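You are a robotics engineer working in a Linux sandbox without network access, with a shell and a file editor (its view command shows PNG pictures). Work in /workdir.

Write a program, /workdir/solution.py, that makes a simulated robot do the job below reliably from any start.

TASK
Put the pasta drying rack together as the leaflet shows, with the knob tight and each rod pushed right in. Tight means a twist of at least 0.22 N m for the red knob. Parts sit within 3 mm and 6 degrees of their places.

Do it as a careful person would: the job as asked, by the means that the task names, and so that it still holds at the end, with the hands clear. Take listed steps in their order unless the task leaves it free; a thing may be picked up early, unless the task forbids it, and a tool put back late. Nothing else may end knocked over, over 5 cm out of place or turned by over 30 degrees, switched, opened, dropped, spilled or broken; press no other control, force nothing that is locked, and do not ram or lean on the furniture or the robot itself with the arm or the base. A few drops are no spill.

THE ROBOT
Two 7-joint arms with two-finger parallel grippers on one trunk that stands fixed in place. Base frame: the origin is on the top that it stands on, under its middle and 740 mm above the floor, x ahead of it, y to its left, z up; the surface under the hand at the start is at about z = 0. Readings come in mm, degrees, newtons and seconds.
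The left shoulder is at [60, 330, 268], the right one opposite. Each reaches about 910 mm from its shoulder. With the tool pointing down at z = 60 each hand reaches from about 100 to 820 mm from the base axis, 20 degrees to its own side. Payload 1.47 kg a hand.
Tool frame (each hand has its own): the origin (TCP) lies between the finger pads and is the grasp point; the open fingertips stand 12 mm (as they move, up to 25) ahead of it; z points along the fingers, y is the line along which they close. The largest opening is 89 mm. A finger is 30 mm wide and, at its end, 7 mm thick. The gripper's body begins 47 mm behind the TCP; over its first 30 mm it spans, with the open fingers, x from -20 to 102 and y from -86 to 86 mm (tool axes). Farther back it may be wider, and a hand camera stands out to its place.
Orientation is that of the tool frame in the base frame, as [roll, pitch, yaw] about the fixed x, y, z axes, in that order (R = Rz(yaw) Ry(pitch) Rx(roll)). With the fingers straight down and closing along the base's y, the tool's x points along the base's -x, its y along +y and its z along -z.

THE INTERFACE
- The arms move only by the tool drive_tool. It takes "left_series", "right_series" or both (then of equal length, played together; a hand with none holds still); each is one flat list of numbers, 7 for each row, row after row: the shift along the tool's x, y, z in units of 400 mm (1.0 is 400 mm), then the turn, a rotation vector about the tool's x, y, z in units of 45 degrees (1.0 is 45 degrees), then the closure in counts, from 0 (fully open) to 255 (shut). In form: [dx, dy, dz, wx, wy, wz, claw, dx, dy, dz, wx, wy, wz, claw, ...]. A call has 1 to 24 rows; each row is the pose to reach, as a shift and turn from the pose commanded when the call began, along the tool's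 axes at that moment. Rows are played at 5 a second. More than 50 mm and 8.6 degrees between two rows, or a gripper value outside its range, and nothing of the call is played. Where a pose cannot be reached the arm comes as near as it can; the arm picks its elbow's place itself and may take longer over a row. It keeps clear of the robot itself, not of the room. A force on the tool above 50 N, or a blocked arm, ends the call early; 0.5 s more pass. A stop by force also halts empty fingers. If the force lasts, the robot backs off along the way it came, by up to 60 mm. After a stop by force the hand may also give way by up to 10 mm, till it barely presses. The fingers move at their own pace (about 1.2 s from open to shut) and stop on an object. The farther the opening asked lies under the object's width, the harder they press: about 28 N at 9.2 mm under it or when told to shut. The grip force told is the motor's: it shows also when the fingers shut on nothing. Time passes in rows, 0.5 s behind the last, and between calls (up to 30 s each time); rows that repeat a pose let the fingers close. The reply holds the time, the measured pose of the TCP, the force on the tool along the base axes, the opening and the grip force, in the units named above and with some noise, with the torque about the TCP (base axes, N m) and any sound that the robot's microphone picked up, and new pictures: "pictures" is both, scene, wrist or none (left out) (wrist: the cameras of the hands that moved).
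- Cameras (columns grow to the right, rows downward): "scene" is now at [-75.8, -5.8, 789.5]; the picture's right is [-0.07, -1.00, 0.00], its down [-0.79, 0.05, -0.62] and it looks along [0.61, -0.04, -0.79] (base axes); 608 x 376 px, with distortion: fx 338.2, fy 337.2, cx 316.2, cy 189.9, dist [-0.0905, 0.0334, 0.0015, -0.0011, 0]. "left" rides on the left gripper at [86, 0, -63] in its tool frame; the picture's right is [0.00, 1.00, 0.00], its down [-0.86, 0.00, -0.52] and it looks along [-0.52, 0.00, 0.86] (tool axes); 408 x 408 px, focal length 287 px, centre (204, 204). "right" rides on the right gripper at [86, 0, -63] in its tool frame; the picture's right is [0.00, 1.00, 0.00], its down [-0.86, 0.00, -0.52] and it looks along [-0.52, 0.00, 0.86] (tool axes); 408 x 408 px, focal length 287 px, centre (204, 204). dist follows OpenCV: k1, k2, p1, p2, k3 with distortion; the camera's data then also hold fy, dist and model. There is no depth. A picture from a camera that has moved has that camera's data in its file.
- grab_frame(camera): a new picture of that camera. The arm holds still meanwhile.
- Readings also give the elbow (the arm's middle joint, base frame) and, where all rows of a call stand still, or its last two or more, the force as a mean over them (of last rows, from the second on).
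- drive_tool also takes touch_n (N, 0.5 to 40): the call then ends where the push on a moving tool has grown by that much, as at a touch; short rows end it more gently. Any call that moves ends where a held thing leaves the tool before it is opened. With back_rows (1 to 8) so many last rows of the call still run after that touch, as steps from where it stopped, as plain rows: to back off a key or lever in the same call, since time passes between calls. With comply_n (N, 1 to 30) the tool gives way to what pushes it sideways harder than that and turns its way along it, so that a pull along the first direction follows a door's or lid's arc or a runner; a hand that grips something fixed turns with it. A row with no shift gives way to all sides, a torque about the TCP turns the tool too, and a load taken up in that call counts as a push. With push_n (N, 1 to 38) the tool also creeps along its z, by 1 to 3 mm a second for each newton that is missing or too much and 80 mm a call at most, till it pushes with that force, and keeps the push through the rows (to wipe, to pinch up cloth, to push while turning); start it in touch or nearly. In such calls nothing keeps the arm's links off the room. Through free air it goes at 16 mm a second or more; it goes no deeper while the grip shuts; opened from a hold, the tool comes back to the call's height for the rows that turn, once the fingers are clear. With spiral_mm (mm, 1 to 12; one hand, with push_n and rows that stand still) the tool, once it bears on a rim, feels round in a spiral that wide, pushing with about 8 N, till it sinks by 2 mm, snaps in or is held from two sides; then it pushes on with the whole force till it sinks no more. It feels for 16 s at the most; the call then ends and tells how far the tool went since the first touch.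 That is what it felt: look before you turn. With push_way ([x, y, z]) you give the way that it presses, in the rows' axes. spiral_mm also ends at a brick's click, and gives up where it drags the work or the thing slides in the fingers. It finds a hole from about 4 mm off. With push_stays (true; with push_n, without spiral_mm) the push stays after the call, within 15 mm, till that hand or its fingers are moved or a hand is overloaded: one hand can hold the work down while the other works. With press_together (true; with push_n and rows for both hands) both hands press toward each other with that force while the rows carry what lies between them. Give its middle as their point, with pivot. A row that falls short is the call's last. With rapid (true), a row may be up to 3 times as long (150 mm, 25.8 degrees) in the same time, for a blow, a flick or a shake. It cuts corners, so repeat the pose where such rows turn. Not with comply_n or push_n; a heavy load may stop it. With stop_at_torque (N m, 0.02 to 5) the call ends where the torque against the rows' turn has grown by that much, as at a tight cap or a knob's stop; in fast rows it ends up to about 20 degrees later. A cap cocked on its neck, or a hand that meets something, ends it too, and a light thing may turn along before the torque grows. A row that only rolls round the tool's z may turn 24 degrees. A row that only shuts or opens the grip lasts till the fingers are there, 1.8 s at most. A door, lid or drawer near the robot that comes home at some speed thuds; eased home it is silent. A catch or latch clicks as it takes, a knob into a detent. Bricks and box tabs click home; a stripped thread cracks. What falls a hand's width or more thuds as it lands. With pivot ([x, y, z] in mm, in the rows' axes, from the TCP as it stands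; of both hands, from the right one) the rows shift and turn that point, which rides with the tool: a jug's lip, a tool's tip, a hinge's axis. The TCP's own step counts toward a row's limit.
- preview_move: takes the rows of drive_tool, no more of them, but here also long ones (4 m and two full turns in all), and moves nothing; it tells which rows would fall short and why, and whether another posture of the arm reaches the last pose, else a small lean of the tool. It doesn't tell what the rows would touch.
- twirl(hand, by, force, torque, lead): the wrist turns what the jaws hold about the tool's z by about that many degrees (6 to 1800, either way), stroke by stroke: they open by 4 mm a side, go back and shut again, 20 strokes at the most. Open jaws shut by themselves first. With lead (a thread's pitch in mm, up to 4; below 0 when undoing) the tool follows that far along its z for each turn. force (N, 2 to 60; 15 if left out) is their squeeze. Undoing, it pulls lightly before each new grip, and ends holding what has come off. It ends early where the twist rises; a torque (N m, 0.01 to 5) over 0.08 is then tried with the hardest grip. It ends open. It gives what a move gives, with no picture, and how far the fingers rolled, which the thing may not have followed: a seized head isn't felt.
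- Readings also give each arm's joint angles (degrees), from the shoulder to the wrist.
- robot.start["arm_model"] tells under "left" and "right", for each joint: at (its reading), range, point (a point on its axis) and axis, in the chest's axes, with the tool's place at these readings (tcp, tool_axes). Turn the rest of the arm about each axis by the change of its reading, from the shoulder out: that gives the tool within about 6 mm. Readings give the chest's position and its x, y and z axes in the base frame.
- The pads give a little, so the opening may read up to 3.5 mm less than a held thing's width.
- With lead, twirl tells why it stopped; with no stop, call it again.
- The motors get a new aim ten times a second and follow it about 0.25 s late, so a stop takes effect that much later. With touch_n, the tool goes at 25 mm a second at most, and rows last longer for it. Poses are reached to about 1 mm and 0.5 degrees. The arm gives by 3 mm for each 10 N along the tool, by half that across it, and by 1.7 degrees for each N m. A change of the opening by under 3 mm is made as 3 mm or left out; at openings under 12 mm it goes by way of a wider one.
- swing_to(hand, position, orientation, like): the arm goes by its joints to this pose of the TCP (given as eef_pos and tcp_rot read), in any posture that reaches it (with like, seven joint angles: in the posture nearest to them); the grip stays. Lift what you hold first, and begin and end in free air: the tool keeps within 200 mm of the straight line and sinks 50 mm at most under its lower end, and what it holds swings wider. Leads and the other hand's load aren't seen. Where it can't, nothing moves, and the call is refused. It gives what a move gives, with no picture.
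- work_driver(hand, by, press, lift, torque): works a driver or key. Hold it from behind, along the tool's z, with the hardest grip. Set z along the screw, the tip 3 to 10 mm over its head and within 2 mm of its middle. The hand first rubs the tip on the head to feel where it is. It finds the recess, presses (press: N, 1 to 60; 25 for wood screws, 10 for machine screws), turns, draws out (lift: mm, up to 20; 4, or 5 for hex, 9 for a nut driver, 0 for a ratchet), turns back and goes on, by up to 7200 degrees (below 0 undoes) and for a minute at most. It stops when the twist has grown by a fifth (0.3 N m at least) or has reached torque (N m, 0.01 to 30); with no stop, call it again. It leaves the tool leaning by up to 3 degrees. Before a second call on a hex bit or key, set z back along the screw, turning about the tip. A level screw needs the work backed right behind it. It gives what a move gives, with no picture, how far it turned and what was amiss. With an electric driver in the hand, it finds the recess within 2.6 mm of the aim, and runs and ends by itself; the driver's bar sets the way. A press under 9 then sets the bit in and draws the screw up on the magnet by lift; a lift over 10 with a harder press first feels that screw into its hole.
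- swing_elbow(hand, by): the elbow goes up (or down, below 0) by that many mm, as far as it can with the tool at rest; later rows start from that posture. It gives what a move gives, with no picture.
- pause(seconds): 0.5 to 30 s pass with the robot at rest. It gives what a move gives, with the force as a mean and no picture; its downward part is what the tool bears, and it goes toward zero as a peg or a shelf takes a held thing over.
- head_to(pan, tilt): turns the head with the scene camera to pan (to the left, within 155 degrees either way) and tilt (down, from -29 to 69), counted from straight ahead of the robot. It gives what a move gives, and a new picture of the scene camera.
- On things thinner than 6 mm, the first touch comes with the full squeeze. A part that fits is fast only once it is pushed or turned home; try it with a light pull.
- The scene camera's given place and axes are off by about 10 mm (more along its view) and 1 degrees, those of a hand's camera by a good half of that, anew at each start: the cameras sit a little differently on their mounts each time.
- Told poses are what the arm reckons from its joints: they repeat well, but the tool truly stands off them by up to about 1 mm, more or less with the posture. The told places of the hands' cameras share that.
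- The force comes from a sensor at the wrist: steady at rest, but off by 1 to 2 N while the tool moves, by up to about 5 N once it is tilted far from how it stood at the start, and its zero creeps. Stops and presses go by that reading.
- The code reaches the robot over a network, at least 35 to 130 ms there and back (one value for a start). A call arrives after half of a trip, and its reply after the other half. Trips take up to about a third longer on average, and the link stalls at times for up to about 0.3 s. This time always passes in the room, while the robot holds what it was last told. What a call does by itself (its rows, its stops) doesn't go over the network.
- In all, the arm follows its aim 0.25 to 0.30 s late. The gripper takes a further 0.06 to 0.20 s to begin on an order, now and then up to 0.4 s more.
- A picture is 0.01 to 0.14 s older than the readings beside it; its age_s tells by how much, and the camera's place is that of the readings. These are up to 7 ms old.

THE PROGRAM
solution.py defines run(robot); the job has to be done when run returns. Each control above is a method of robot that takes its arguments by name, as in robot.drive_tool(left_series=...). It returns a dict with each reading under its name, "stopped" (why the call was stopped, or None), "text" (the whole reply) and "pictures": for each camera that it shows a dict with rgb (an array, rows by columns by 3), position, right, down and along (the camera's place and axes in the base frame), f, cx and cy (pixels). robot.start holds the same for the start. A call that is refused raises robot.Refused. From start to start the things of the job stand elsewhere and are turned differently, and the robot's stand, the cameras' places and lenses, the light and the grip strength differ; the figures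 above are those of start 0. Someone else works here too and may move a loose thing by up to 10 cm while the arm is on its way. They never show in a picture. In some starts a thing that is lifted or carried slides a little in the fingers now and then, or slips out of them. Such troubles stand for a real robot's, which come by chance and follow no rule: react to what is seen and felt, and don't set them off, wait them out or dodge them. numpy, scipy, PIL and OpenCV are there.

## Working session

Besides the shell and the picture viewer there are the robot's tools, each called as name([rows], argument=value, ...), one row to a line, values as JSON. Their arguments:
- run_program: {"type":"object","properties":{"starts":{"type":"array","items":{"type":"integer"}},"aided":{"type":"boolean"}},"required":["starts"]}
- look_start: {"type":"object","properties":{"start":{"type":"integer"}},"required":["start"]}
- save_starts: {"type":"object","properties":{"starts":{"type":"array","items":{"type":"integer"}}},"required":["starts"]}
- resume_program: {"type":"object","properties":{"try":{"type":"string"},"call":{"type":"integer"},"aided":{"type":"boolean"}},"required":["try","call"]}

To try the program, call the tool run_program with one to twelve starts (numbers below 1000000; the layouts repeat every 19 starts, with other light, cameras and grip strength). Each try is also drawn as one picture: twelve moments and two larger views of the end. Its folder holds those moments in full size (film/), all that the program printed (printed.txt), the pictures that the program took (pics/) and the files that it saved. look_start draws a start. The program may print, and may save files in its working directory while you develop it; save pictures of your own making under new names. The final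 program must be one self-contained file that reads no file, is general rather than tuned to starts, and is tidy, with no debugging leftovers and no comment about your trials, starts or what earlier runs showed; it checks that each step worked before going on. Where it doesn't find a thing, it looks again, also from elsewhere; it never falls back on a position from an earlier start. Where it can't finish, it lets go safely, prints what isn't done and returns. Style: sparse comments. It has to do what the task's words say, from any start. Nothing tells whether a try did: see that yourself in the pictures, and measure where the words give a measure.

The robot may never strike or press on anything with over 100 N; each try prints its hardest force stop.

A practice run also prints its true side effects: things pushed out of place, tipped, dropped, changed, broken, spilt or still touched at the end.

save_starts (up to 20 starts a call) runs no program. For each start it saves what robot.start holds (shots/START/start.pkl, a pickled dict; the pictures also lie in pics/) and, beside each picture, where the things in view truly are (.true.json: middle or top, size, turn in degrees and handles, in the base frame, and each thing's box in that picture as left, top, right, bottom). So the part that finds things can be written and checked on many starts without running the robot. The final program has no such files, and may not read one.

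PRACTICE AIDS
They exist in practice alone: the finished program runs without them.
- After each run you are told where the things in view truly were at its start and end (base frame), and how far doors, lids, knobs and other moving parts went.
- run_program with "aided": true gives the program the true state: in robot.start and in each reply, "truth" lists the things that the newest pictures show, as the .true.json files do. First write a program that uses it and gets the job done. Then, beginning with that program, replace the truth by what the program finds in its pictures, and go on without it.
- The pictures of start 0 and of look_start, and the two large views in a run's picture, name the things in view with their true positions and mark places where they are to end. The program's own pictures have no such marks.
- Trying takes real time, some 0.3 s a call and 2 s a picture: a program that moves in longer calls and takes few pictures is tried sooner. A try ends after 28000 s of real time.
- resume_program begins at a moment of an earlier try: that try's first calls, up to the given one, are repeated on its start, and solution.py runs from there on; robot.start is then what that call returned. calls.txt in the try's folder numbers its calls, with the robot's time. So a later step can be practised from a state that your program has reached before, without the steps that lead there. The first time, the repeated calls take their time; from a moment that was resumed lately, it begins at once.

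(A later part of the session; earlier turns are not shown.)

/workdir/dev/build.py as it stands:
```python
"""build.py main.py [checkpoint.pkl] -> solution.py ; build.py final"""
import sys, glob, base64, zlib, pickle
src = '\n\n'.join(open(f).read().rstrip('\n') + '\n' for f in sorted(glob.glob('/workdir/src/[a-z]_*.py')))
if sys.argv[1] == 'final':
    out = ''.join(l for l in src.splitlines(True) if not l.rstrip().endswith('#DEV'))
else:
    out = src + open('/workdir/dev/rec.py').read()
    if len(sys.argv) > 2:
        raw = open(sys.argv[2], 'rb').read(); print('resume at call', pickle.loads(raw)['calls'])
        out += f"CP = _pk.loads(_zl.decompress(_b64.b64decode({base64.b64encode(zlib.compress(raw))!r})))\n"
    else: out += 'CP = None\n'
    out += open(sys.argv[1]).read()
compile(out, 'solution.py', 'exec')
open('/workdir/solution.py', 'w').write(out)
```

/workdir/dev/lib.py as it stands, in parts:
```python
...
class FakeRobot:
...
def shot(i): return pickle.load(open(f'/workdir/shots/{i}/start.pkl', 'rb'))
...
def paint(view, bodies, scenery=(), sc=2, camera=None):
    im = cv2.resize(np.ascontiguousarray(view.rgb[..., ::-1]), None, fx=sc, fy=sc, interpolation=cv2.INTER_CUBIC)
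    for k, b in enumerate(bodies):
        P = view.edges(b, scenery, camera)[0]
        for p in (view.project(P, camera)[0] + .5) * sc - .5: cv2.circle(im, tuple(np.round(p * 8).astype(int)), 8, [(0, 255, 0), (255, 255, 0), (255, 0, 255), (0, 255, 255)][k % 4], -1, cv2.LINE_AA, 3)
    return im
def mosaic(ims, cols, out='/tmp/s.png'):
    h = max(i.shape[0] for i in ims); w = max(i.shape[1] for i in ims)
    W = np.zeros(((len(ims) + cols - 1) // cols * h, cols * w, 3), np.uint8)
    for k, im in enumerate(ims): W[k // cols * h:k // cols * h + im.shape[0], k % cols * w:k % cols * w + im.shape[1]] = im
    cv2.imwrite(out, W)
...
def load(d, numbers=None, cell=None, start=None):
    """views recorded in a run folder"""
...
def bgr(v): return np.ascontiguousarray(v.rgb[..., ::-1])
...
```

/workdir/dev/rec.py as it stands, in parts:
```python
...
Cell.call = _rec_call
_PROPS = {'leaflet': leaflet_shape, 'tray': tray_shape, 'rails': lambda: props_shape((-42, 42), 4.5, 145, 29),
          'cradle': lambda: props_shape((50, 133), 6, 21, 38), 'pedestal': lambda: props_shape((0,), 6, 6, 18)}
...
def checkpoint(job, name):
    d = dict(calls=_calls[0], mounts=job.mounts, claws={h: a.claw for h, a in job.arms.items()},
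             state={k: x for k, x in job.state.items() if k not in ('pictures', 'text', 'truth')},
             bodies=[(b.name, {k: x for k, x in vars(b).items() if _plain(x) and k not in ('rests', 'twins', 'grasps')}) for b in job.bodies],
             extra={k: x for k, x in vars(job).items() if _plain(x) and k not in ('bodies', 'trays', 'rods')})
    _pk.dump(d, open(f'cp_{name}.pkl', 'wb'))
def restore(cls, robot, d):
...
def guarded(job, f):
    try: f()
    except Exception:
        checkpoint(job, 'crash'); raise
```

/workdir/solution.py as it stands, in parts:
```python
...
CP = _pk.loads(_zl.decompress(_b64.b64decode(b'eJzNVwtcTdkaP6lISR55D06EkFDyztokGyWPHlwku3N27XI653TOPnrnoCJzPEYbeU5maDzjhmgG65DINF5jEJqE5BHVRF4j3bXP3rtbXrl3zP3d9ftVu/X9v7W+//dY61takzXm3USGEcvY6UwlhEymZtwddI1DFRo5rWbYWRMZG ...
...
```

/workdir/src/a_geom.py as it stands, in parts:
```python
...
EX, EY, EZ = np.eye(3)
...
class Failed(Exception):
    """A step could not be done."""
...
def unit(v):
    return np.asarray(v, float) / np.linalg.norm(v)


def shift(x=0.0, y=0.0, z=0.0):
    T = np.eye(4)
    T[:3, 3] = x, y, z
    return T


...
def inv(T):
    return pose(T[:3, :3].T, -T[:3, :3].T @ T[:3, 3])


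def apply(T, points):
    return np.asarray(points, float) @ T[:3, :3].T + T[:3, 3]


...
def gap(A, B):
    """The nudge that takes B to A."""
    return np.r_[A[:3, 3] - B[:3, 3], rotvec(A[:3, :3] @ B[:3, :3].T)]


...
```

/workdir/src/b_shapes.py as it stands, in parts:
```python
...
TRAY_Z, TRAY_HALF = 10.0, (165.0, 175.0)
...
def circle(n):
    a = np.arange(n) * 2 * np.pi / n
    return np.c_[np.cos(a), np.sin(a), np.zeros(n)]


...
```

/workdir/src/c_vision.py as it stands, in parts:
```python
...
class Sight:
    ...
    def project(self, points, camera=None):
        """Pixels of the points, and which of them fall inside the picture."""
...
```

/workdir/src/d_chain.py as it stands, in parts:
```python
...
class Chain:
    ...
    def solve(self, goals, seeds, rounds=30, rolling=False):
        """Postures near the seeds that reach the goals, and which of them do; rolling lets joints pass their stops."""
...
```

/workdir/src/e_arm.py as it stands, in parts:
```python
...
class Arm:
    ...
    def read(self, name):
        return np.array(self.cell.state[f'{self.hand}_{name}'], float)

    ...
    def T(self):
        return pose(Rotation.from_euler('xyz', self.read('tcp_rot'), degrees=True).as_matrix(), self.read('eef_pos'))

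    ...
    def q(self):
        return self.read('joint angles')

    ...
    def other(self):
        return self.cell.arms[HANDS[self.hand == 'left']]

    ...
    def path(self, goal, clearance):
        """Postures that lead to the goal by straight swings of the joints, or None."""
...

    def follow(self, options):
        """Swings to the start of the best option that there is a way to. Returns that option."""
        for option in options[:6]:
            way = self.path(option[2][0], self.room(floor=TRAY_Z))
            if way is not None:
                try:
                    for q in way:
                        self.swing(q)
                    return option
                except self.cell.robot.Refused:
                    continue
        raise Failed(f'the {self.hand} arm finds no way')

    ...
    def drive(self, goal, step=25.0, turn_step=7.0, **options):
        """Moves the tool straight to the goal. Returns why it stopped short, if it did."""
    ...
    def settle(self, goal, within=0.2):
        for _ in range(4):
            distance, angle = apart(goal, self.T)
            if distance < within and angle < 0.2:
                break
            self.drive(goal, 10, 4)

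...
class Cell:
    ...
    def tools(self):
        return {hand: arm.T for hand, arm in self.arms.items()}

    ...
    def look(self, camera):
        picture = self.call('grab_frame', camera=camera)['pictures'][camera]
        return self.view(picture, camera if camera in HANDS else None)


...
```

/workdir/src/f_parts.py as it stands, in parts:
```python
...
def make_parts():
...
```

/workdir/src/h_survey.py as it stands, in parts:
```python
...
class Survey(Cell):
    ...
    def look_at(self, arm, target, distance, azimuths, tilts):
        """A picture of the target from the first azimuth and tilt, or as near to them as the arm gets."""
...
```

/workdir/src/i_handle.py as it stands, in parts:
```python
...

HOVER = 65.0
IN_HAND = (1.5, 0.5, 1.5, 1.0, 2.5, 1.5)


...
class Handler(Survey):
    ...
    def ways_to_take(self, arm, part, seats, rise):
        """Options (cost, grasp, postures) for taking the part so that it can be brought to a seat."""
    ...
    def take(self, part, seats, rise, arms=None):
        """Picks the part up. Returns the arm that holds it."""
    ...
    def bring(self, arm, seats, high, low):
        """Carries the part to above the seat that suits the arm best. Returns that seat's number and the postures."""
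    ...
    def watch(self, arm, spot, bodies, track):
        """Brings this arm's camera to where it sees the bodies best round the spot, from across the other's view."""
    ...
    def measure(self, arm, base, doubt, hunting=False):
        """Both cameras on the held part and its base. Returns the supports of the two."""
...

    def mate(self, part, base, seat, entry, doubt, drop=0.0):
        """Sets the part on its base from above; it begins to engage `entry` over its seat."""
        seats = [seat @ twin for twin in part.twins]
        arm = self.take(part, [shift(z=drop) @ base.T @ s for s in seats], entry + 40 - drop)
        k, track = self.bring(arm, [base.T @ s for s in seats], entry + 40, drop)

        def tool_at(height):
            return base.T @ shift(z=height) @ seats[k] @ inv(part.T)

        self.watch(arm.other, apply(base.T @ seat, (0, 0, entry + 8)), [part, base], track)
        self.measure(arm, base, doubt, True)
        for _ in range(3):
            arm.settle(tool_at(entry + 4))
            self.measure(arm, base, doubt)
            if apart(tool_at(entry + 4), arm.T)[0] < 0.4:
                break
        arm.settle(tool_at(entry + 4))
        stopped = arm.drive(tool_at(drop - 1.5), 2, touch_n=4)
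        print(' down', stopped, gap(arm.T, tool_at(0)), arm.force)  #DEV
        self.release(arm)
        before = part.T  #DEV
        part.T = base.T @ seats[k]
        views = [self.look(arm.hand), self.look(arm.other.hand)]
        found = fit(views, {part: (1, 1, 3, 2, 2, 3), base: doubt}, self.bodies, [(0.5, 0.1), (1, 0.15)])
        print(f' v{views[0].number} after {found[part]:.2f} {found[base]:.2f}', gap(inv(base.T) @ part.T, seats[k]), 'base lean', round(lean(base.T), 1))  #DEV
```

View /workdir/runs/011_start2/film.png

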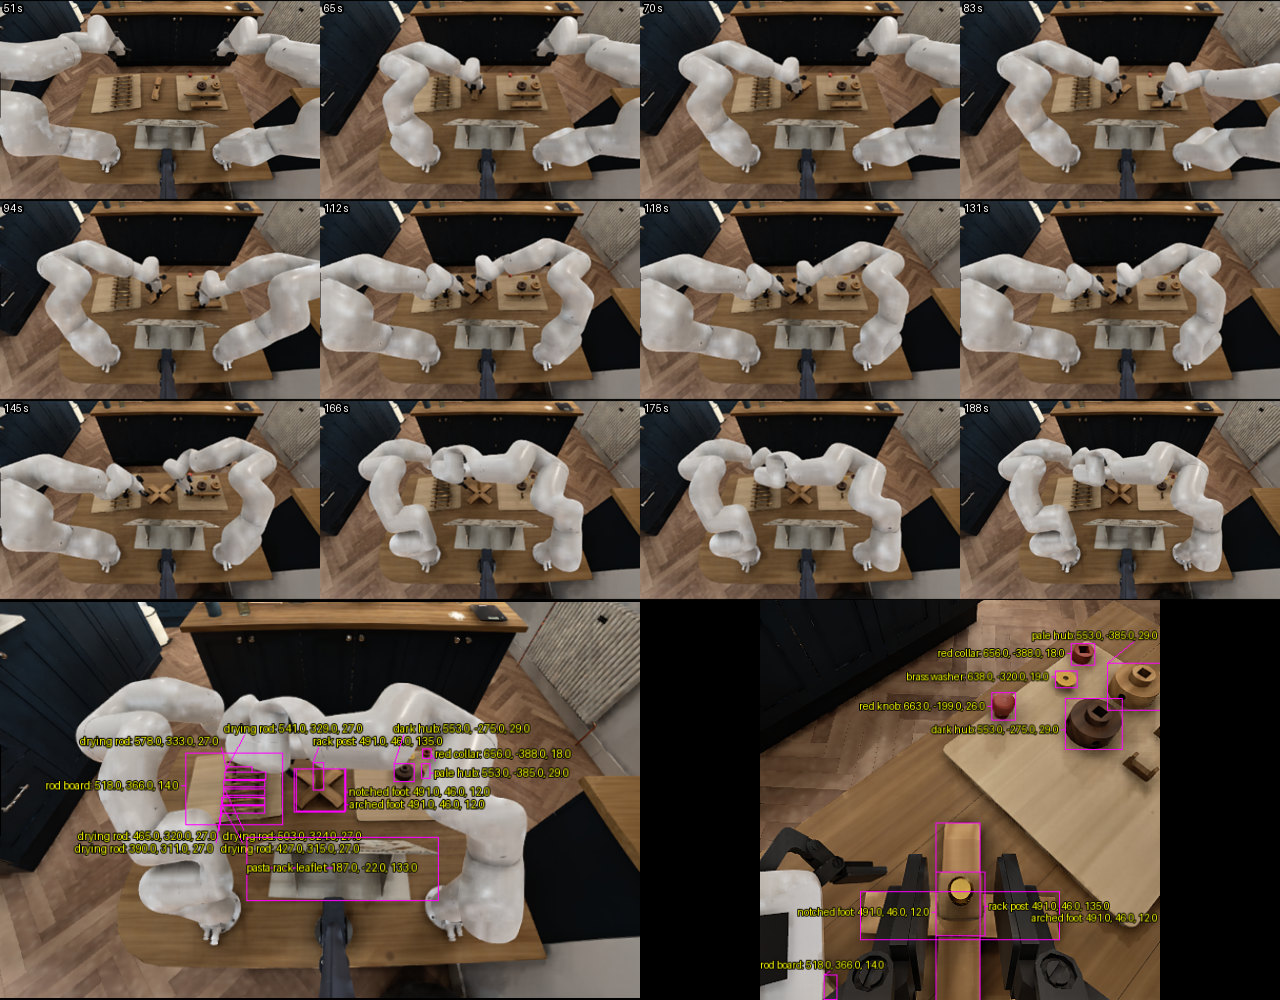

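```bash
cd /workdir && cat > dev/m2.py <<'EOF'
def run(robot):
    job = restore(Handler, robot, CP)
    P = job.parts
    foot, arch, post = P['notched foot'], P['arched foot'], P['post']
    def main():
        post.pivot = np.array([0, 0, 12.0])
        wobble = (0.7, 0.7, 0.4, 1.5, 1.5, 3)
        job.mate(P['pale hub'], post, shift(z=160), 107.5, wobble, 12)
        checkpoint(job, 'pale')
        job.mate(P['collar'], post, shift(z=198), 69.5, wobble, 3)
        checkpoint(job, 'collar')
        job.mate(P['dark hub'], post, shift(z=214), 53.5, wobble, 0)
        checkpoint(job, 'dark')
        job.mate(P['washer'], post, shift(z=252), 15.5, wobble, 3.5)
        checkpoint(job, 'washer')
    guarded(job, main)
EOF
python3 dev/build.py dev/m2.py runs/011_start2/cp_post.pkl
```

```text
resume at call 136
```

resume_program(try="runs/011_start2", call=136, aided=true)

```text
start 2: the program crashed; ended at 190 s after 1 calls; force stops 0; side effects: none; picture: runs/012_start2/film.png
truly, at the start (base frame, mm): notched foot middle [548.0, 68.0, 12.0], turned -8.0 degrees; arched foot middle [388.0, -280.0, 22.0], turned 90.0 degrees; rack post middle [464.0, -261.0, 35.0], turned -180.0 degrees; pale hub middle [553.0, -385.0, 29.0], turned 90.0 degrees; drying rod middle [654.0, 342.0, 27.0], turned 7.0 degrees; drying rod middle [616.0, 338.0, 27.0], turned 7.0 degrees; drying rod middle [578.0, 333.0, 27.0], turned 7.0 degrees; drying rod middle [541.0, 329.0, 27.0], turned 7.0 degrees; red collar middle [656.0, -388.0, 18.0], turned 136.0 degrees; dark hub middle [553.0, -275.0, 29.0], turned 90.0 degrees; drying rod middle [503.0, 324.0, 27.0], turned 7.0 degrees; drying rod middle [465.0, 320.0, 27.0], turned 7.0 degrees; drying rod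 middle [427.0, 315.0, 27.0], turned 7.0 degrees; drying rod middle [390.0, 311.0, 27.0], turned 7.0 degrees; brass washer middle [638.0, -320.0, 19.0], turned 90.0 degrees; red knob middle [663.0, -199.0, 26.0], turned -129.0 degrees
truly, at the end (base frame, mm): notched foot middle [491.0, 46.0, 12.0], turned -44.0 degrees; arched foot middle [491.0, 46.0, 12.0], turned -134.0 degrees; rack post middle [491.0, 46.0, 135.0], turned -42.0 degrees; pale hub middle [553.0, -385.0, 29.0], turned 90.0 degrees; drying rod middle [578.0, 333.0, 27.0], turned 7.0 degrees; drying rod middle [541.0, 329.0, 27.0], turned 7.0 degrees; red collar middle [656.0, -388.0, 18.0], turned 136.0 degrees; dark hub middle [553.0, -275.0, 29.0], turned 90.0 degrees; drying rod middle [503.0, 324.0, 27.0], turned 7.0 degrees; drying rod middle [465.0, 320.0, 27.0], turned 7.0 degrees; drying rod middle [427.0, 315.0, 27.0], turned 7.0 degrees; drying rod middle [390.0, 311.0, 27.0], turned 7.0 degrees; brass washer middle [638.0, -320.0, 19.0], turned 90.0 degrees; red knob middle [663.0, -199.0, 26.0], turned -129.0 degrees; rod board middle [518.0, 366.0, 14.0], turned 97.0 degrees; pasta rack leaflet middle [187.0, -22.0, 133.0], turned 88.0 degrees
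Traceback (most recent call last):
  File "solution.py", line 1611, in run
    guarded(job, main)
    ~~~~~~~^^^^^^^^^^^
  File "solution.py", line 1592, in guarded
    try: f()
         ~^^
  File "solution.py", line 1603, in main
    job.mate(P['pale hub'], post, shift(z=160), 107.5, wobble, 12)
    ~~~~~~~~^^^^^^^^^^^^^^^^^^^^^^^^^^^^^^^^^^^^^^^^^^^^^^^^^^^^^^
  File "solution.py", line 1524, in mate
    arm = self.take(part, [shift(z=drop) @ base.T @ s for s in seats], entry + 40 - drop)
  File "solution.py", line 1450, in take
    cost, grasp, _ = arm.follow(ways[arm])
                     ~~~~~~~~~~^^^^^^^^^^^
  File "solution.py", line 982, in follow
    raise Failed(f'the {self.hand} arm finds no way')
<run_path>.Failed: the right arm finds no way
```

```bash
cd /workdir && cat >> dev/lib.py <<'EOF'
def job_from(path, cls=None, start=None):
    """an offline job from a checkpoint"""
    ns = globals()
    if 'restore' not in ns:
        src = open('/workdir/dev/rec.py').read()
        exec(src[src.index('_PROPS ='):], ns); ns['_calls'] = [0]
    d = pickle.load(open(path, 'rb'))
    n = int(path.split('start')[-1].split('/')[0].split('_')[0]) % 19
    return restore(cls or Handler, FakeRobot({**shot(n), **d['state']}), d)
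EOF
cat > /tmp/a.py <<'EOF'
import sys; sys.path.insert(0,'/workdir/dev')
from lib import *
job=job_from('/workdir/runs/012_start2/cp_crash.pkl')
arm=job.arms['right']; P=job.parts
print(arm.T, arm.q, arm.width, arm.other.q)
room=arm.room(floor=TRAY_Z)
print(room(arm.q[None]))
for b in job.bodies: print(b.name, arm.room(skip=[x for x in job.bodies if x is not b], other=[])(arm.q[None]), end=';')
print(arm.room(skip=job.bodies)(arm.q[None]))
post=P['post']; part=P['pale hub']
seats=[shift(z=12)@post.T@shift(z=160)@t for t in part.twins]
ways=job.ways_to_take(arm,part,seats,135)
for w in ways[:6]: print(w[0], w[1].width, w[2][0], room(w[2]))
EOF
OMP_NUM_THREADS=1 python3 /tmp/a.py
```

```text
[[  0.42  -0.67   0.61 481.9 ]
 [ -0.39  -0.74  -0.55  51.8 ]
 [  0.82  -0.    -0.57 246.1 ]
 [  0.     0.     0.     1.  ]] [ 66.8  26.   -6.4  91.9 -50.9  83.  119.4] 56.0 [-10.6  32.6  23.1 104.6  32.   64.9  52. ]
[19.17]
leaflet [50.];notched foot [50.];tray [50.];tray [50.];rails [50.];rod 1 [50.];rod 2 [50.];rod 3 [50.];rod 4 [50.];rod 5 [50.];rod 6 [50.];rod 7 [50.];rod 8 [50.];arched foot [50.];post [19.17];pale hub [50.];dark hub [50.];collar [50.];washer [50.];knob [50.];cradle [50.];pedestal [50.];[45.47]
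1.722312504503269 34 [ 24.26  13.95 -31.91 119.73   9.41  48.58  60.78] [28.5   4.   28.17]
1.7223980619618495 34 [ 22.37  13.68 -29.92 119.75   8.68  48.5   76.3 ] [26.17  4.05 25.9 ]
1.7234020823062766 34 [ 21.43  13.56 -28.94 119.75   8.34  48.47 106.54] [25.01  4.01 24.77]
1.7244791148274397 34 [ 21.47  13.56 -28.98 119.75   8.35  48.47  91.54] [25.06  4.   24.82]
1.727798301142887 34 [ 27.08  14.41 -34.89 119.7   10.54  48.72  44.96] [31.97  4.01 31.53]
1.7347147517123072 34 [ 22.02  13.64 -29.56 119.74   8.56  48.49 121.38] [25.73  4.   25.47]
```

```bash
cd /workdir && python3 - <<'EOF'
import re
p='src/e_arm.py'; s=open(p).read()
s=s.replace('''    def follow(self, options):
        """Swings to the start of the best option that there is a way to. Returns that option."""
''','''    def back_off(self):
        """Draws the tool straight out of a narrow place, by the way that leaves it most room."""
        clearance, T = self.room(floor=TRAY_Z), self.T
        now = clearance(self.q[None])[0]
        if now > 22:
            return
        ways = [unit(EZ * up - T[:3, 2] * back) * length for length in (40, 80, 120) for up, back in ((1, 0), (1, 1), (0, 1))]
        q, good = self.chain.solve(np.array([shift(*(s * way)) @ T for way in ways for s in np.linspace(0.1, 1, 10)]), np.tile(self.q, (90, 1)))
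        free = np.where(good, clearance(q), -99).reshape(len(ways), -1)
        worth = np.minimum(free[:, -1], 26) + 4 * np.minimum(free.min(1) - now + 1, 0) - np.linalg.norm(ways, axis=1) / 100
        if worth.max() > now:
            self.drive(shift(*ways[worth.argmax()]) @ T, 15)

    def follow(self, options):
        """Swings to the start of the best option that there is a way to. Returns that option."""
        if options:
            self.back_off()
''')
open(p,'w').write(s)
EOF
python3 dev/build.py dev/m2.py runs/011_start2/cp_post.pkl
```

```text
resume at call 136
```

resume_program(try="runs/011_start2", call=136, aided=true)

```text
start 2: the program ran to its end; ended at 415 s after 191 calls; force stops 0; side effects: none; picture: runs/013_start2/film.png
truly, at the start (base frame, mm): notched foot middle [548.0, 68.0, 12.0], turned -8.0 degrees; arched foot middle [388.0, -280.0, 22.0], turned 90.0 degrees; rack post middle [464.0, -261.0, 35.0], turned -180.0 degrees; pale hub middle [553.0, -385.0, 29.0], turned 90.0 degrees; drying rod middle [654.0, 342.0, 27.0], turned 7.0 degrees; drying rod middle [616.0, 338.0, 27.0], turned 7.0 degrees; drying rod middle [578.0, 333.0, 27.0], turned 7.0 degrees; drying rod middle [541.0, 329.0, 27.0], turned 7.0 degrees; red collar middle [656.0, -388.0, 18.0], turned 136.0 degrees; dark hub middle [553.0, -275.0, 29.0], turned 90.0 degrees; drying rod middle [503.0, 324.0, 27.0], turned 7.0 degrees; drying rod middle [465.0, 320.0, 27.0], turned 7.0 degrees; drying rod middle [427.0, 315.0, 27.0], turned 7.0 degrees; drying rod middle [390.0, 311.0, 27.0], turned 7.0 degrees; brass washer middle [638.0, -320.0, 19.0], turned 90.0 degrees; red knob middle [663.0, -199.0, 26.0], turned -129.0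 degrees
truly, at the end (base frame, mm): notched foot middle [491.0, 46.0, 12.0], turned -44.0 degrees; arched foot middle [491.0, 46.0, 12.0], turned -134.0 degrees; rack post middle [491.0, 45.0, 135.0], turned -43.0 degrees; pale hub middle [491.0, 45.0, 180.0], turned 136.0 degrees; drying rod middle [616.0, 338.0, 27.0], turned 7.0 degrees; drying rod middle [578.0, 333.0, 27.0], turned 7.0 degrees; drying rod middle [541.0, 329.0, 27.0], turned 7.0 degrees; dark hub middle [491.0, 46.0, 234.0], turned 136.0 degrees; drying rod middle [503.0, 324.0, 27.0], turned 7.0 degrees; drying rod middle [465.0, 320.0, 27.0], turned 7.0 degrees; drying rod middle [427.0, 315.0, 27.0], turned 7.0 degrees; drying rod middle [390.0, 311.0, 27.0], turned 7.0 degrees; brass washer middle [492.0, 43.0, 266.0], turned 142.0 degrees; red knob middle [663.0, -199.0, 26.0], turned -129.0 degrees; rod board middle [518.0, 366.0, 14.0], turned 97.0 degrees; pasta rack leaflet middle [187.0, -22.0, 133.0], turned 88.0 degrees
.2  -0.15 -0.12]
 width 33.6 in hand 0.69 [-0.92  0.06  0.22  0.06 -0.38  0.29] force [-0.3 -0.1  0.4]
 watch (190, 260, 75, 180) (own 167)
 v14 part 0.69 [ 0.76 -0.2  -0.63  1.14  0.43  0.07] base 0.62 [ 0.54 -0.06 -0.5  -0.17 -0.34 -0.56]
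 v16 part 0.67 [ 0.    0.15  0.49  0.22 -0.31 -0.21] base 0.63 [-0.35  0.43  0.03  0.15  0.13  1.08]
 v18 part 0.66 [-0.18  0.01  0.07 -0.12  0.07  0.03] base 0.59 [-0.2   0.11 -0.06  0.12  0.08  0.83]
 v20 part 0.66 [ 0.03 -0.01 -0.25  0.02  0.   -0.11] base 0.62 [ 0.5  -0.15 -0.02 -0.13 -0.17 -0.07]
 down None [ 0.09 -0.02  1.49 -0.12 -0.15  0.08] [-0.2 -0.2  0.5]
 v22 after 0.74 0.65 [-0.07  0.05 -0.29 -0.52 -0.18 -0.4 ] base lean 0.2
take dark hub: right cost 1.1 w34 tilt 0 seen 0.81 [-0.63  0.4   0.13  0.12  0.16  0.23]
 width 34.0 in hand 0.70 [-0.45  0.23 -0.21  0.07 -0.07 -0.16] force [-0.1 -0.1 -0.5]
 watch (190, 240, 75, 180) (own 137)
 v26 part 0.69 [ 0.19 -0.09  0.    0.17  0.11  0.08] base 0.64 [-0.38 -0.09  0.34 -0.09  0.19 -0.22]
 v28 part 0.70 [-0.06  0.16 -0.07 -0.14 -0.04 -0.08] base 0.66 [ 0.13  0.33 -0.07  0.35 -0.28 -0.73]
 v30 part 0.70 [ 0.01 -0.09 -0.03  0.13  0.   -0.28] base 0.61 [-0.02  0.23 -0.14 -0.02  0.03  0.04]
 v32 part 0.71 [-0.07 -0.09 -0.02  0.04 -0.04 -0.69] base 0.70 [-0.22 -0.15 -0.16  0.03 -0.06 -0.42]
 down stopped in row 6 (right hand): the force on the tool changed by as much as was asked; the commanded pose now lies on the row's line, as far along as the tool got [0.13 0.23 1.2  0.3  0.13 0.01] [ 0.2 -0.5  1. ]
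 v34 after 0.75 0.55 [ 0.23 -0.16  0.31 -0.15  0.07 -1.88] base lean 0.2
take washer: right cost 2.1 w34 tilt 1 seen 0.78 [-0.77  0.46  0.07  0.11  0.48 -0.  ]
 width 34.0 in hand 0.65 [-0.5   0.08  0.33  0.02 -0.29  0.01] force [-0.2 -0.5  0.1]
 watch (190, 280, 60, 180) (own -134)
 v38 part 0.73 [ 0.4   0.19 -0.36  0.04  0.32  0.  ] base 0.69 [-0.02 -0.53 -0.05 -0.01  0.09  0.  ]
 v40 part 0.78 [ 0.29 -0.04 -0.1  -0.12  0.18 -0.  ] base 0.67 [-0.2   0.13  0.    0.2   0.25  0.  ]
 v42 part 0.75 [-0.04  0.   -0.    0.18 -0.13  0.  ] base 0.69 [-0.04 -0.03 -0.   -0.07 -0.04 -0.  ]
 v44 part 0.77 [ 0.12 -0.06 -0.05  0.1   0.12 -0.01] base 0.72 [-0.   -0.13  0.01  0.4   0.13 -0.  ]
 down stopped in row 5 (right hand): the force on the tool changed by as much as was asked; the commanded pose now lies on the row's line, as far along as the tool got [ 0.11  0.03 15.75  0.03 -0.29  0.18] [-0.2 -0.4  0.9]
 v46 after 0.20 0.62 [-0.11  0.85  0.74  0.7   0.25 -0.01] base lean 0.5
```

```bash
cd /workdir && cat runs/013_start2/printed.txt | head -20; cat > /tmp/a.py <<'EOF'
import sys; sys.path.insert(0,'/workdir/dev')
from lib import *
c,vs=load('/workdir/runs/013_start2',[42,43,44,45,46,47])
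def crop(v,P,h=60,sc=5):
    u=v.project(np.array([P]))[0][0].astype(int); im=np.pad(bgr(v),((h,h),(h,h),(0,0)))[u[1]:u[1]+2*h,u[0]:u[0]+2*h]
    return cv2.resize(im,None,fx=sc,fy=sc,interpolation=cv2.INTER_CUBIC)
mosaic([crop(v,(491,45,268),55,4) for v in vs],3)
EOF
OMP_NUM_THREADS=1 python3 /tmp/a.py
```

```text
take pale hub: right cost 1.7 w34 tilt 0 seen 0.83 [-0.35  0.84  0.28  0.45  0.12 -0.28]
 width 33.6 in hand 0.76 [-0.28 -0.41  0.12  0.01 -0.13  0.21] force [-0.1  0.  -0.6]
 watch (190, 260, 75, 180) (own 153)
 v2 part 0.73 [ 0.32 -0.27 -0.15 -0.08  0.23  0.39] base 0.69 [-0.65  0.02  0.08 -0.12  0.25 -1.95]
 v4 part 0.68 [-0.31  0.04  0.04  0.05 -0.13 -0.01] base 0.68 [ 0.65  0.05 -0.15  0.01 -0.08  1.59]
 v6 part 0.72 [ 0.12 -0.08  0.02  0.02  0.08  0.38] base 0.71 [ 0.18 -0.24 -0.11 -0.08 -0.02  0.17]
 v8 part 0.72 [0.08 0.01 0.06 0.02 0.04 0.34] base 0.71 [ 0.13  0.03  0.    0.06 -0.01 -0.73]
 down None [-0.54 -0.05 10.64  0.32  0.26 -0.24] [ 0.1  0.3 -0.5]
 v10 after 0.72 0.72 [ 0.17 -0.21  0.61 -0.14 -0.04 -0.66] base lean 0.1
take collar: right cost 2.0 w34 tilt 1 seen 0.85 [-0.46  1.33 -0.21  0.2  -0.15 -0.12]
 width 33.6 in hand 0.69 [-0.92  0.06  0.22  0.06 -0.38  0.29] force [-0.3 -0.1  0.4]
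 watch (190, 260, 75, 180) (own 167)
 v14 part 0.69 [ 0.76 -0.2  -0.63  1.14  0.43  0.07] base 0.62 [ 0.54 -0.06 -0.5  -0.17 -0.34 -0.56]
 v16 part 0.67 [ 0.    0.15  0.49  0.22 -0.31 -0.21] base 0.63 [-0.35  0.43  0.03  0.15  0.13  1.08]
 v18 part 0.66 [-0.18  0.01  0.07 -0.12  0.07  0.03] base 0.59 [-0.2   0.11 -0.06  0.12  0.08  0.83]
 v20 part 0.66 [ 0.03 -0.01 -0.25  0.02  0.   -0.11] base 0.62 [ 0.5  -0.15 -0.02 -0.13 -0.17 -0.07]
 down None [ 0.09 -0.02  1.49 -0.12 -0.15  0.08] [-0.2 -0.2  0.5]
 v22 after 0.74 0.65 [-0.07  0.05 -0.29 -0.52 -0.18 -0.4 ] base lean 0.2
take dark hub: right cost 1.1 w34 tilt 0 seen 0.81 [-0.63  0.4   0.13  0.12  0.16  0.23]
 width 34.0 in hand 0.70 [-0.45  0.23 -0.21  0.07 -0.07 -0.16] force [-0.1 -0.1 -0.5]
```

View /tmp/s.png

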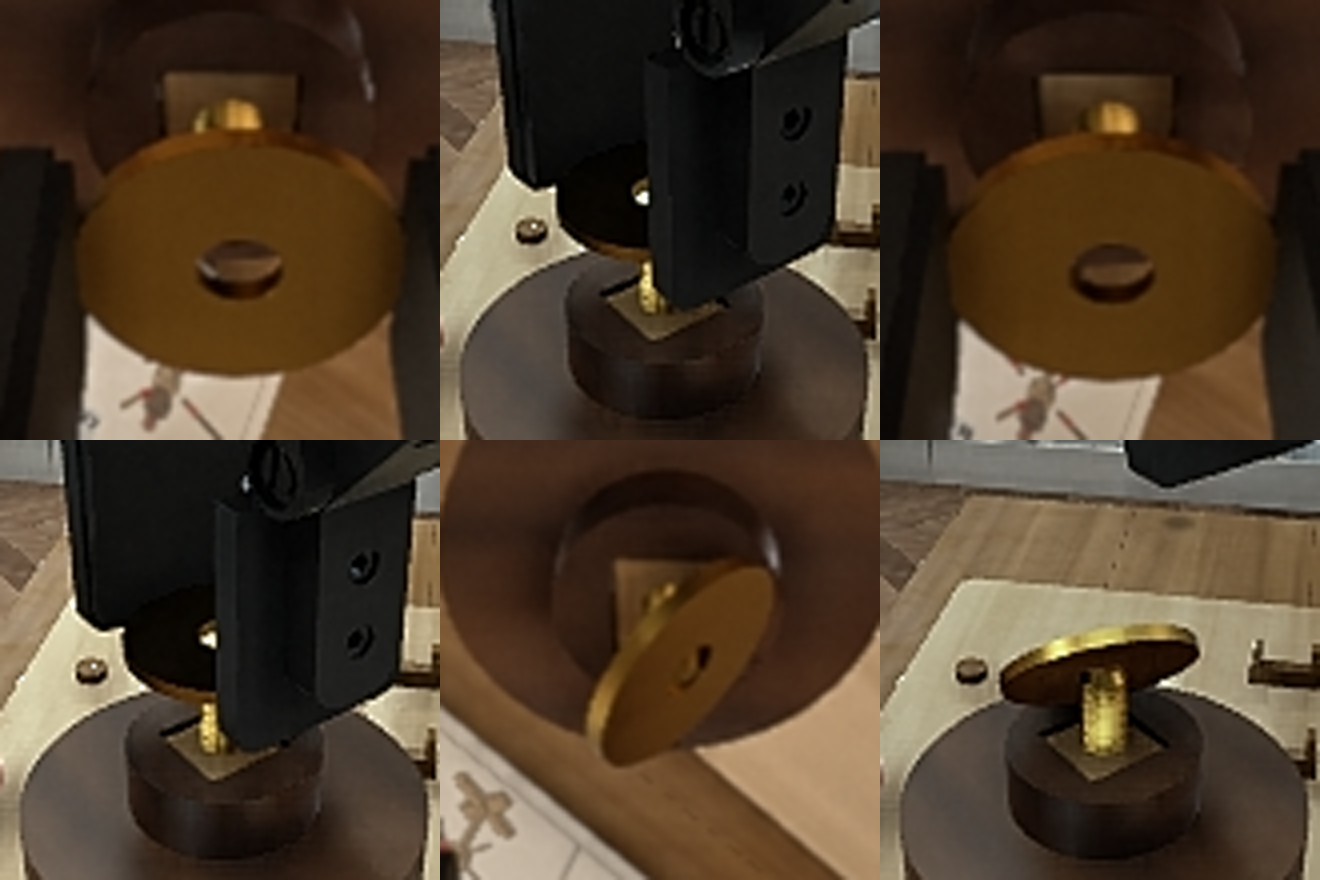

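```bash
cd /workdir && python3 - <<'EOF'
p='src/i_handle.py'; s=open(p).read()
s=s.replace('''        arm.settle(tool_at(entry + 4))
        stopped = arm.drive(tool_at(drop - 1.5), 2, touch_n=4)
''','''        if not self.feel_in(arm, base.T @ shift(z=entry) @ seats[k], base.T[:3, :3]):
            raise Failed('no hole')
        if drop is None:
            return arm
        stopped = arm.drive(shift(*base.T[:3, 2] * (drop - 1.5 - entry + 3)) @ arm.T, 2, touch_n=4)
''')
s=s.replace('''    def mate(self''','''    def feel_in(self, arm, mouth, axes):
        """Dabs the held part round the pose where it begins to engage (along the axes' -z), till it sinks in."""
        for aside in DABS:
            above, below = (shift(*axes @ (*aside, z)) @ mouth @ inv(arm.load.T) for z in (2.5, -3))
            arm.settle(above)
            if not arm.drive(below, 1, touch_n=3):
                return True
            print('  dab', aside, gap(arm.T, mouth @ inv(arm.load.T))[:3], arm.force)  #DEV
            arm.drive(above)
        return False

    def mate(self''')
s=s.replace('''HOVER = 65.0
''','''HOVER = 65.0
DABS = np.concatenate([[(0, 0)], 0.9 * circle(6)[:, :2], 1.7 * circle(12)[:, :2]])
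''')
s=s.replace("shift(z=drop) @ base.T @ s for s in seats], entry + 40 - drop)","shift(z=drop or 0) @ base.T @ s for s in seats], entry + 40 - (drop or 0))").replace("entry + 40, drop)","entry + 40, drop or 0)")
open(p,'w').write(s)
EOF
cat > dev/m2.py <<'EOF'
def run(robot):
    job = restore(Handler, robot, CP)
    P = job.parts
    foot, arch, post = P['notched foot'], P['arched foot'], P['post']
    def main():
        wobble = (0.7, 0.7, 0.4, 1.5, 1.5, 3)
        job.mate(P['washer'], post, shift(z=252), 15.5, wobble, 3.5)
        checkpoint(job, 'washer')
        knob = P['knob']; base = post; seats = [shift(z=254.5) @ t for t in knob.twins]
        arm = job.take(knob, [base.T @ s for s in seats], 60)
        k, track = job.bring(arm, [base.T @ s for s in seats], 60, 0)
        at = lambda h: base.T @ shift(z=h) @ seats[k] @ inv(knob.T)
        job.look_at(arm.other, apply(knob.at(job.tools), (0, 0, 0)), 150, list(range(0, 360, 30)), (115, 105, 125))
        job.watch(arm.other, apply(base.T, (0, 0, 275)), [knob, base], track)
        job.measure(arm, base, wobble, True)
        for _ in range(2):
            arm.settle(at(17)); job.measure(arm, base, wobble)
        arm.settle(at(17))
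        checkpoint(job, 'overknob')
        for aside in DABS[:7]:
            arm.settle(shift(*aside, 0) @ at(16))
            st = arm.drive(shift(*aside, 0) @ at(0), 1, touch_n=3)
            print(aside, gap(arm.T, at(0))[:3], arm.force)
            arm.drive(shift(*aside, 0) @ at(16))
    guarded(job, main)
EOF
python3 dev/build.py dev/m2.py runs/013_start2/cp_dark.pkl
```

```text
resume at call 280
```

resume_program(try="runs/013_start2", call=144, aided=true)

```text
start 2: the program ran to its end; ended at 381 s after 146 calls; force stops 0; side effects: pr knob is still touched; picture: runs/014_start2/film.png
truly, at the start (base frame, mm): notched foot middle [548.0, 68.0, 12.0], turned -8.0 degrees; arched foot middle [388.0, -280.0, 22.0], turned 90.0 degrees; rack post middle [464.0, -261.0, 35.0], turned -180.0 degrees; pale hub middle [553.0, -385.0, 29.0], turned 90.0 degrees; drying rod middle [654.0, 342.0, 27.0], turned 7.0 degrees; drying rod middle [616.0, 338.0, 27.0], turned 7.0 degrees; drying rod middle [578.0, 333.0, 27.0], turned 7.0 degrees; drying rod middle [541.0, 329.0, 27.0], turned 7.0 degrees; red collar middle [656.0, -388.0, 18.0], turned 136.0 degrees; dark hub middle [553.0, -275.0, 29.0], turned 90.0 degrees; drying rod middle [503.0, 324.0, 27.0], turned 7.0 degrees; drying rod middle [465.0, 320.0, 27.0], turned 7.0 degrees; drying rod middle [427.0, 315.0, 27.0], turned 7.0 degrees; drying rod middle [390.0, 311.0, 27.0], turned 7.0 degrees; brass washer middle [638.0, -320.0, 19.0], turned 90.0 degrees; red knob middle [663.0, -199.0, 26.0], turned -129.0 degrees
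truly, at the end (base frame, mm): notched foot middle [492.0, 44.0, 12.0], turned -43.0 degrees; arched foot middle [492.0, 44.0, 12.0], turned -133.0 degrees; rack post middle [492.0, 45.0, 141.0], turned -43.0 degrees; pale hub middle [557.0, -380.0, 29.0], turned 85.0 degrees; drying rod middle [654.0, 342.0, 27.0], turned 7.0 degrees; drying rod middle [616.0, 338.0, 27.0], turned 7.0 degrees; drying rod middle [578.0, 333.0, 27.0], turned 7.0 degrees; drying rod middle [541.0, 329.0, 27.0], turned 7.0 degrees; red collar middle [656.0, -388.0, 18.0], turned 136.0 degrees; dark hub middle [553.0, -275.0, 29.0], turned 90.0 degrees; drying rod middle [503.0, 324.0, 27.0], turned 7.0 degrees; drying rod middle [465.0, 320.0, 27.0], turned 7.0 degrees; drying rod middle [427.0, 315.0, 27.0], turned 7.0 degrees; drying rod middle [390.0, 311.0, 27.0], turned 7.0 degrees; brass washer middle [492.0, 46.0, 260.0], turned 137.0 degrees; red knob middle [492.0, 46.0, 286.0], turned -84.0 degrees
take washer: right cost 2.0 w34 tilt 1 seen 0.81 [-0.76  0.68  0.03  0.19  0.59  0.  ]
 width 34.0 in hand 0.65 [ 0.21 -0.16 -0.39  0.07  0.17 -0.01] force [-0.2 -0.1 -0.1]
 watch (190, 280, 60, 180) (own -132)
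 v2 part 0.69 [-0.56  0.25  0.68 -0.17 -0.23  0.02] base 0.71 [-0.12 -0.6   0.03 -0.06  0.06 -0.  ]
 v4 part 0.72 [-0.03 -0.02  0.14  0.01  0.09 -0.  ] base 0.78 [-0.13 -0.11  0.01  0.53  0.26  0.  ]
 v6 part 0.69 [ 0.02  0.06 -0.17 -0.11  0.11  0.  ] base 0.80 [-0.15  0.32 -0.02 -0.03 -0.02 -0.  ]
  dab [0. 0.] [-0.23  0.97 -0.11] [-0.2 -0.2  1. ]
  dab [0.9 0. ] [ 0.77 -0.33 -0.21] [-0.2 -0.3  0.7]
  dab [0.45 0.78] [ 0.77  0.47 -0.11] [ 0.  -0.5  0.9]
 down None [ 0.42  0.93  2.19 -0.04 -0.09 -0.22] [-0.3 -0.2  0.5]
 v8 after 0.66 0.66 [-0.15  0.65 -0.85 -0.4  -0.23  0.01] base lean 0.3
take knob: right cost 1.2 w34 tilt 1 seen 0.71 [-0.66  0.01  0.33 -0.27 -0.43  0.02]
 width 33.2 in hand 0.65 [ 0.6   0.55 -0.89 -0.61 -1.57 -0.38] force [ 0.2 -0.2  0.3]
 watch (190, 0, 75, 0) (own 76)
 v13 part 0.54 [ 0.67 -0.05 -0.16  0.32  0.7   0.64] base 0.56 [ 0.04  0.15  0.   -0.54  0.25  0.01]
 v15 part 0.54 [ 0.21 -0.06 -0.13  0.28  0.66  0.24] base 0.45 [-0.13  0.06  0.1   0.03  0.53 -0.01]
 v17 part 0.50 [-0.16 -0.14 -0.1   0.49 -0.8   0.15] base 0.41 [ 0.08  0.03  0.06  0.06 -0.35  0.  ]
[0. 0.] [ 0.25  0.15 13.95] [-0.1 -0.2  1. ]
[0.9 0. ] [ 1.05  0.05 13.95] [-0.1 -0.4  0.8]
[0.45 0.78] [ 0.75  1.05 14.05] [-0.1 -0.1  1. ]
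[-0.45  0.78] [-0.15  1.45  9.05] [-0.4 -0.3  0.8]
[-0.9  0. ] [-0.65 -0.05  8.75] [-0.2 -0.3  0.9]
[-0.45 -0.78] [ 0.55 -1.15  8.95] [ 0.2 -0.7  0.8]
[ 0.45 -0.78] [ 0.65 -1.05  8.65] [-0.1 -0.5  0.8]
```

```bash
cd /workdir && head -3 runs/013_start2/calls.txt | cut -c1-200; wc -l runs/013_start2/calls.txt runs/011_start2/calls.txt; sed -n '136,138p;279,281p' runs/013_start2/calls.txt | cut -c1-150
```

```text
1 1.1 s head_to
2 3.8 s swing_to
3 3.9 s grab_frame
  327 runs/013_start2/calls.txt
  136 runs/011_start2/calls.txt
  463 total
136 187.5 s grab_frame
137 189.8 s drive_tool
138 191.1 s drive_tool
279 363.4 s grab_frame
280 363.5 s grab_frame
281 366.3 s drive_tool
```

```bash
cd /workdir && python3 - <<'EOF'
p='dev/m2.py'; s=open(p).read()
i=s.index("        for aside in DABS[:7]:")
s=s[:i]+'''        print('in', job.feel_in(arm, base.T @ shift(z=13) @ seats[k], base.T[:3, :3]))
        st = arm.drive(shift(z=-10) @ arm.T, 1, touch_n=3)
        print(gap(arm.T, at(0))[:3], arm.force, job.state['text'][-200:])
        checkpoint(job, 'knobon')
        job.look('left')
    guarded(job, main)
'''
open(p,'w').write(s)
EOF
python3 dev/build.py dev/m2.py runs/013_start2/cp_dark.pkl
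```

```text
resume at call 280
```

resume_program(try="runs/013_start2", call=280, aided=true)

```text
start 2: the program crashed; ended at 514 s after 137 calls; force stops 0; side effects: none; picture: runs/015_start2/film.png
truly, at the start (base frame, mm): notched foot middle [548.0, 68.0, 12.0], turned -8.0 degrees; arched foot middle [388.0, -280.0, 22.0], turned 90.0 degrees; rack post middle [464.0, -261.0, 35.0], turned -180.0 degrees; pale hub middle [553.0, -385.0, 29.0], turned 90.0 degrees; drying rod middle [654.0, 342.0, 27.0], turned 7.0 degrees; drying rod middle [616.0, 338.0, 27.0], turned 7.0 degrees; drying rod middle [578.0, 333.0, 27.0], turned 7.0 degrees; drying rod middle [541.0, 329.0, 27.0], turned 7.0 degrees; red collar middle [656.0, -388.0, 18.0], turned 136.0 degrees; dark hub middle [553.0, -275.0, 29.0], turned 90.0 degrees; drying rod middle [503.0, 324.0, 27.0], turned 7.0 degrees; drying rod middle [465.0, 320.0, 27.0], turned 7.0 degrees; drying rod middle [427.0, 315.0, 27.0], turned 7.0 degrees; drying rod middle [390.0, 311.0, 27.0], turned 7.0 degrees; brass washer middle [638.0, -320.0, 19.0], turned 90.0 degrees; red knob middle [663.0, -199.0, 26.0], turned -129.0 degrees
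truly, at the end (base frame, mm): notched foot middle [491.0, 46.0, 12.0], turned -44.0 degrees; arched foot middle [491.0, 46.0, 12.0], turned -134.0 degrees; rack post middle [491.0, 46.0, 135.0], turned -44.0 degrees; pale hub middle [491.0, 46.0, 180.0], turned 135.0 degrees; drying rod middle [654.0, 342.0, 27.0], turned 7.0 degrees; drying rod middle [616.0, 338.0, 27.0], turned 7.0 degrees; drying rod middle [578.0, 333.0, 27.0], turned 7.0 degrees; drying rod middle [541.0, 329.0, 27.0], turned 7.0 degrees; dark hub middle [491.0, 46.0, 234.0], turned 135.0 degrees; drying rod middle [503.0, 324.0, 27.0], turned 7.0 degrees; drying rod middle [465.0, 320.0, 27.0], turned 7.0 degrees; drying rod middle [427.0, 315.0, 27.0], turned 7.0 degrees; drying rod middle [390.0, 311.0, 27.0], turned 7.0 degrees; brass washer middle [512.0, -181.0, 11.0], turned -80.0 degrees; red knob middle [592.0, -134.0, 26.0], turned -129.0 degrees; hub board middle [513.0, -260.0, 18.0], turned 90.0 degrees
take washer: right cost 2.1 w34 tilt 1 seen 0.81 [-0.79  0.55  0.02  0.25  0.44  0.01]
 width 34.0 in hand 0.67 [-0.17 -0.26  0.31  0.12 -0.24  0.01] force [-0.1 -0.5  0.3]
 watch (190, 260, 60, 180) (own -134)
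 v2 part 0.68 [ 0.33  0.01 -0.48 -0.2   0.05 -0.  ] base 0.67 [ 0.01 -0.07 -0.55  0.34  0.09  0.  ]
 v4 part 0.76 [-0.27 -0.11  0.6  -0.1  -0.13 -0.  ] base 0.68 [-0.02 -0.2  -0.    0.77 -0.02  0.  ]
 v6 part 0.74 [ 0.13  0.11 -0.17 -0.19  0.08 -0.  ] base 0.65 [-0.38  0.21  0.    0.74 -0.   -0.  ]
 v8 part 0.71 [-0.19 -0.11  0.04  0.16 -0.15  0.  ] base 0.70 [ 0.34  0.14 -0.02  0.73 -0.2  -0.02]
  dab [0. 0.] [-0.41  0.47  0.14] [-0.2 -0.6  0.8]
  dab [0.9 0. ] [ 0.39 -0.53 -0.06] [ 0.1 -0.5  1.2]
  dab [0.45 0.78] [0.99 0.77 0.14] [-0.1 -0.4  1.3]
  dab [-0.45  0.78] [-0.01  1.07  0.04] [ 0.1 -0.5  1.1]
  dab [-0.9  0. ] [-0.31 -0.03 -0.26] [-0.2 -0.5  1.2]
  dab [-0.45 -0.78] [-0.71  0.17 -0.36] [-0.2 -0.5  1.2]
  dab [ 0.45 -0.78] [ 0.19 -0.63 -0.46] [-0.2 -0.3  1.1]
  dab [1.7 0. ] [ 1.59 -1.23 -0.26] [-0.3 -0.4  1.3]
  dab [1.47 0.85] [ 2.29 -0.43 -0.06] [ 0.1 -0.3  1.2]
  dab [0.85 1.47] [ 1.39  0.67 -0.16] [ 0.1 -0.3  1.1]
  dab [0.  1.7] [ 1.79  2.07 -0.26] [-0.1 -0.6  1.1]
  dab [-0.85  1.47] [ 0.09  1.27 -0.36] [ 0.1 -0.3  1. ]
  dab [-1.47  0.85] [ 0.19  1.67 -0.16] [-0.2 -0.3  1. ]
  dab [-1.7  0. ] [-1.51  1.47 -0.46] [-0.3 -0.3  1.2]
 down None [-1.48  0.55  3.82  0.27  0.02 -0.14] [-0.4 -0.3  3.8]
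 v10 after 0.26 0.53 [ 0.87 -2.14 -1.45 -1.28  0.72  0.07] base lean 2.4
take knob: right cost 1.2 w34 tilt 1 seen 0.07 [ 2.63 -1.28 -0.22 -0.04  0.06  0.01]
Traceback (most recent call last):
  File "solution.py", line 1650, in run
    guarded(job, main)
    ~~~~~~~^^^^^^^^^^^
  File "solution.py", line 1622, in guarded
    try: f()
         ~^^
  File "solution.py", line 1635, in main
    arm = job.take(knob, [base.T @ s for s in seats], 60)
  File "solution.py", line 1472, in take
    raise Lost(part)
<run_path>.Lost: <<run_path>.Part object at 0x7fd4e53f2be0>
```

```bash
cd /workdir && cat > /tmp/a.py <<'EOF'
import sys; sys.path.insert(0,'/workdir/dev')
from lib import *
c,vs=load('/workdir/runs/015_start2',range(2,12))
parts={p.name:p for p in make_parts()}
ims=[]
for v in vs:
    bs=[]
    for n,T,h in v.rec['bodies']:
        if n in parts: parts[n].T=T; parts[n].hand=h; bs.append(parts[n])
    if v.number in (4,5,8,9,10,11): ims.append(paint(v,[parts['post'],parts['washer']],bs,2)[::1,::1])
    print(v.number, apply(parts['post'].T,(0,0,267)), parts['post'].pivot, v.tools['right'][:3,3])
mosaic([cv2.resize(i,None,fx=.75,fy=.75,interpolation=cv2.INTER_AREA) for i in ims],3)
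EOF
OMP_NUM_THREADS=1 python3 /tmp/a.py
```

```text
2 [490.5  44.8 267.2] [  0.11   0.   133.25] [491.1  43.9 328.4]
3 [490.5  44.8 267.2] [  0.11   0.   133.25] [491.1  43.9 328.4]
4 [490.94  43.14 266.65] [  0.11   0.   133.25] [490.5  42.7 291.5]
5 [490.94  43.14 266.65] [  0.11   0.   133.25] [490.5  42.7 291.5]
6 [490.82  39.34 266.6 ] [  0.11   0.   133.25] [490.6  38.8 291.8]
7 [490.82  39.34 266.6 ] [  0.11   0.   133.25] [490.6  38.8 291.8]
8 [490.42  36.12 266.51] [  0.11   0.   133.25] [490.6  34.5 292.8]
9 [490.42  36.12 266.51] [  0.11   0.   133.25] [490.6  34.5 292.8]
10 [489.84  32.86 266.35] [  0.11   0.   133.25] [488.1  32.8 319.3]
11 [489.84  32.86 266.35] [  0.11   0.   133.25] [488.1  32.8 319.3]
```

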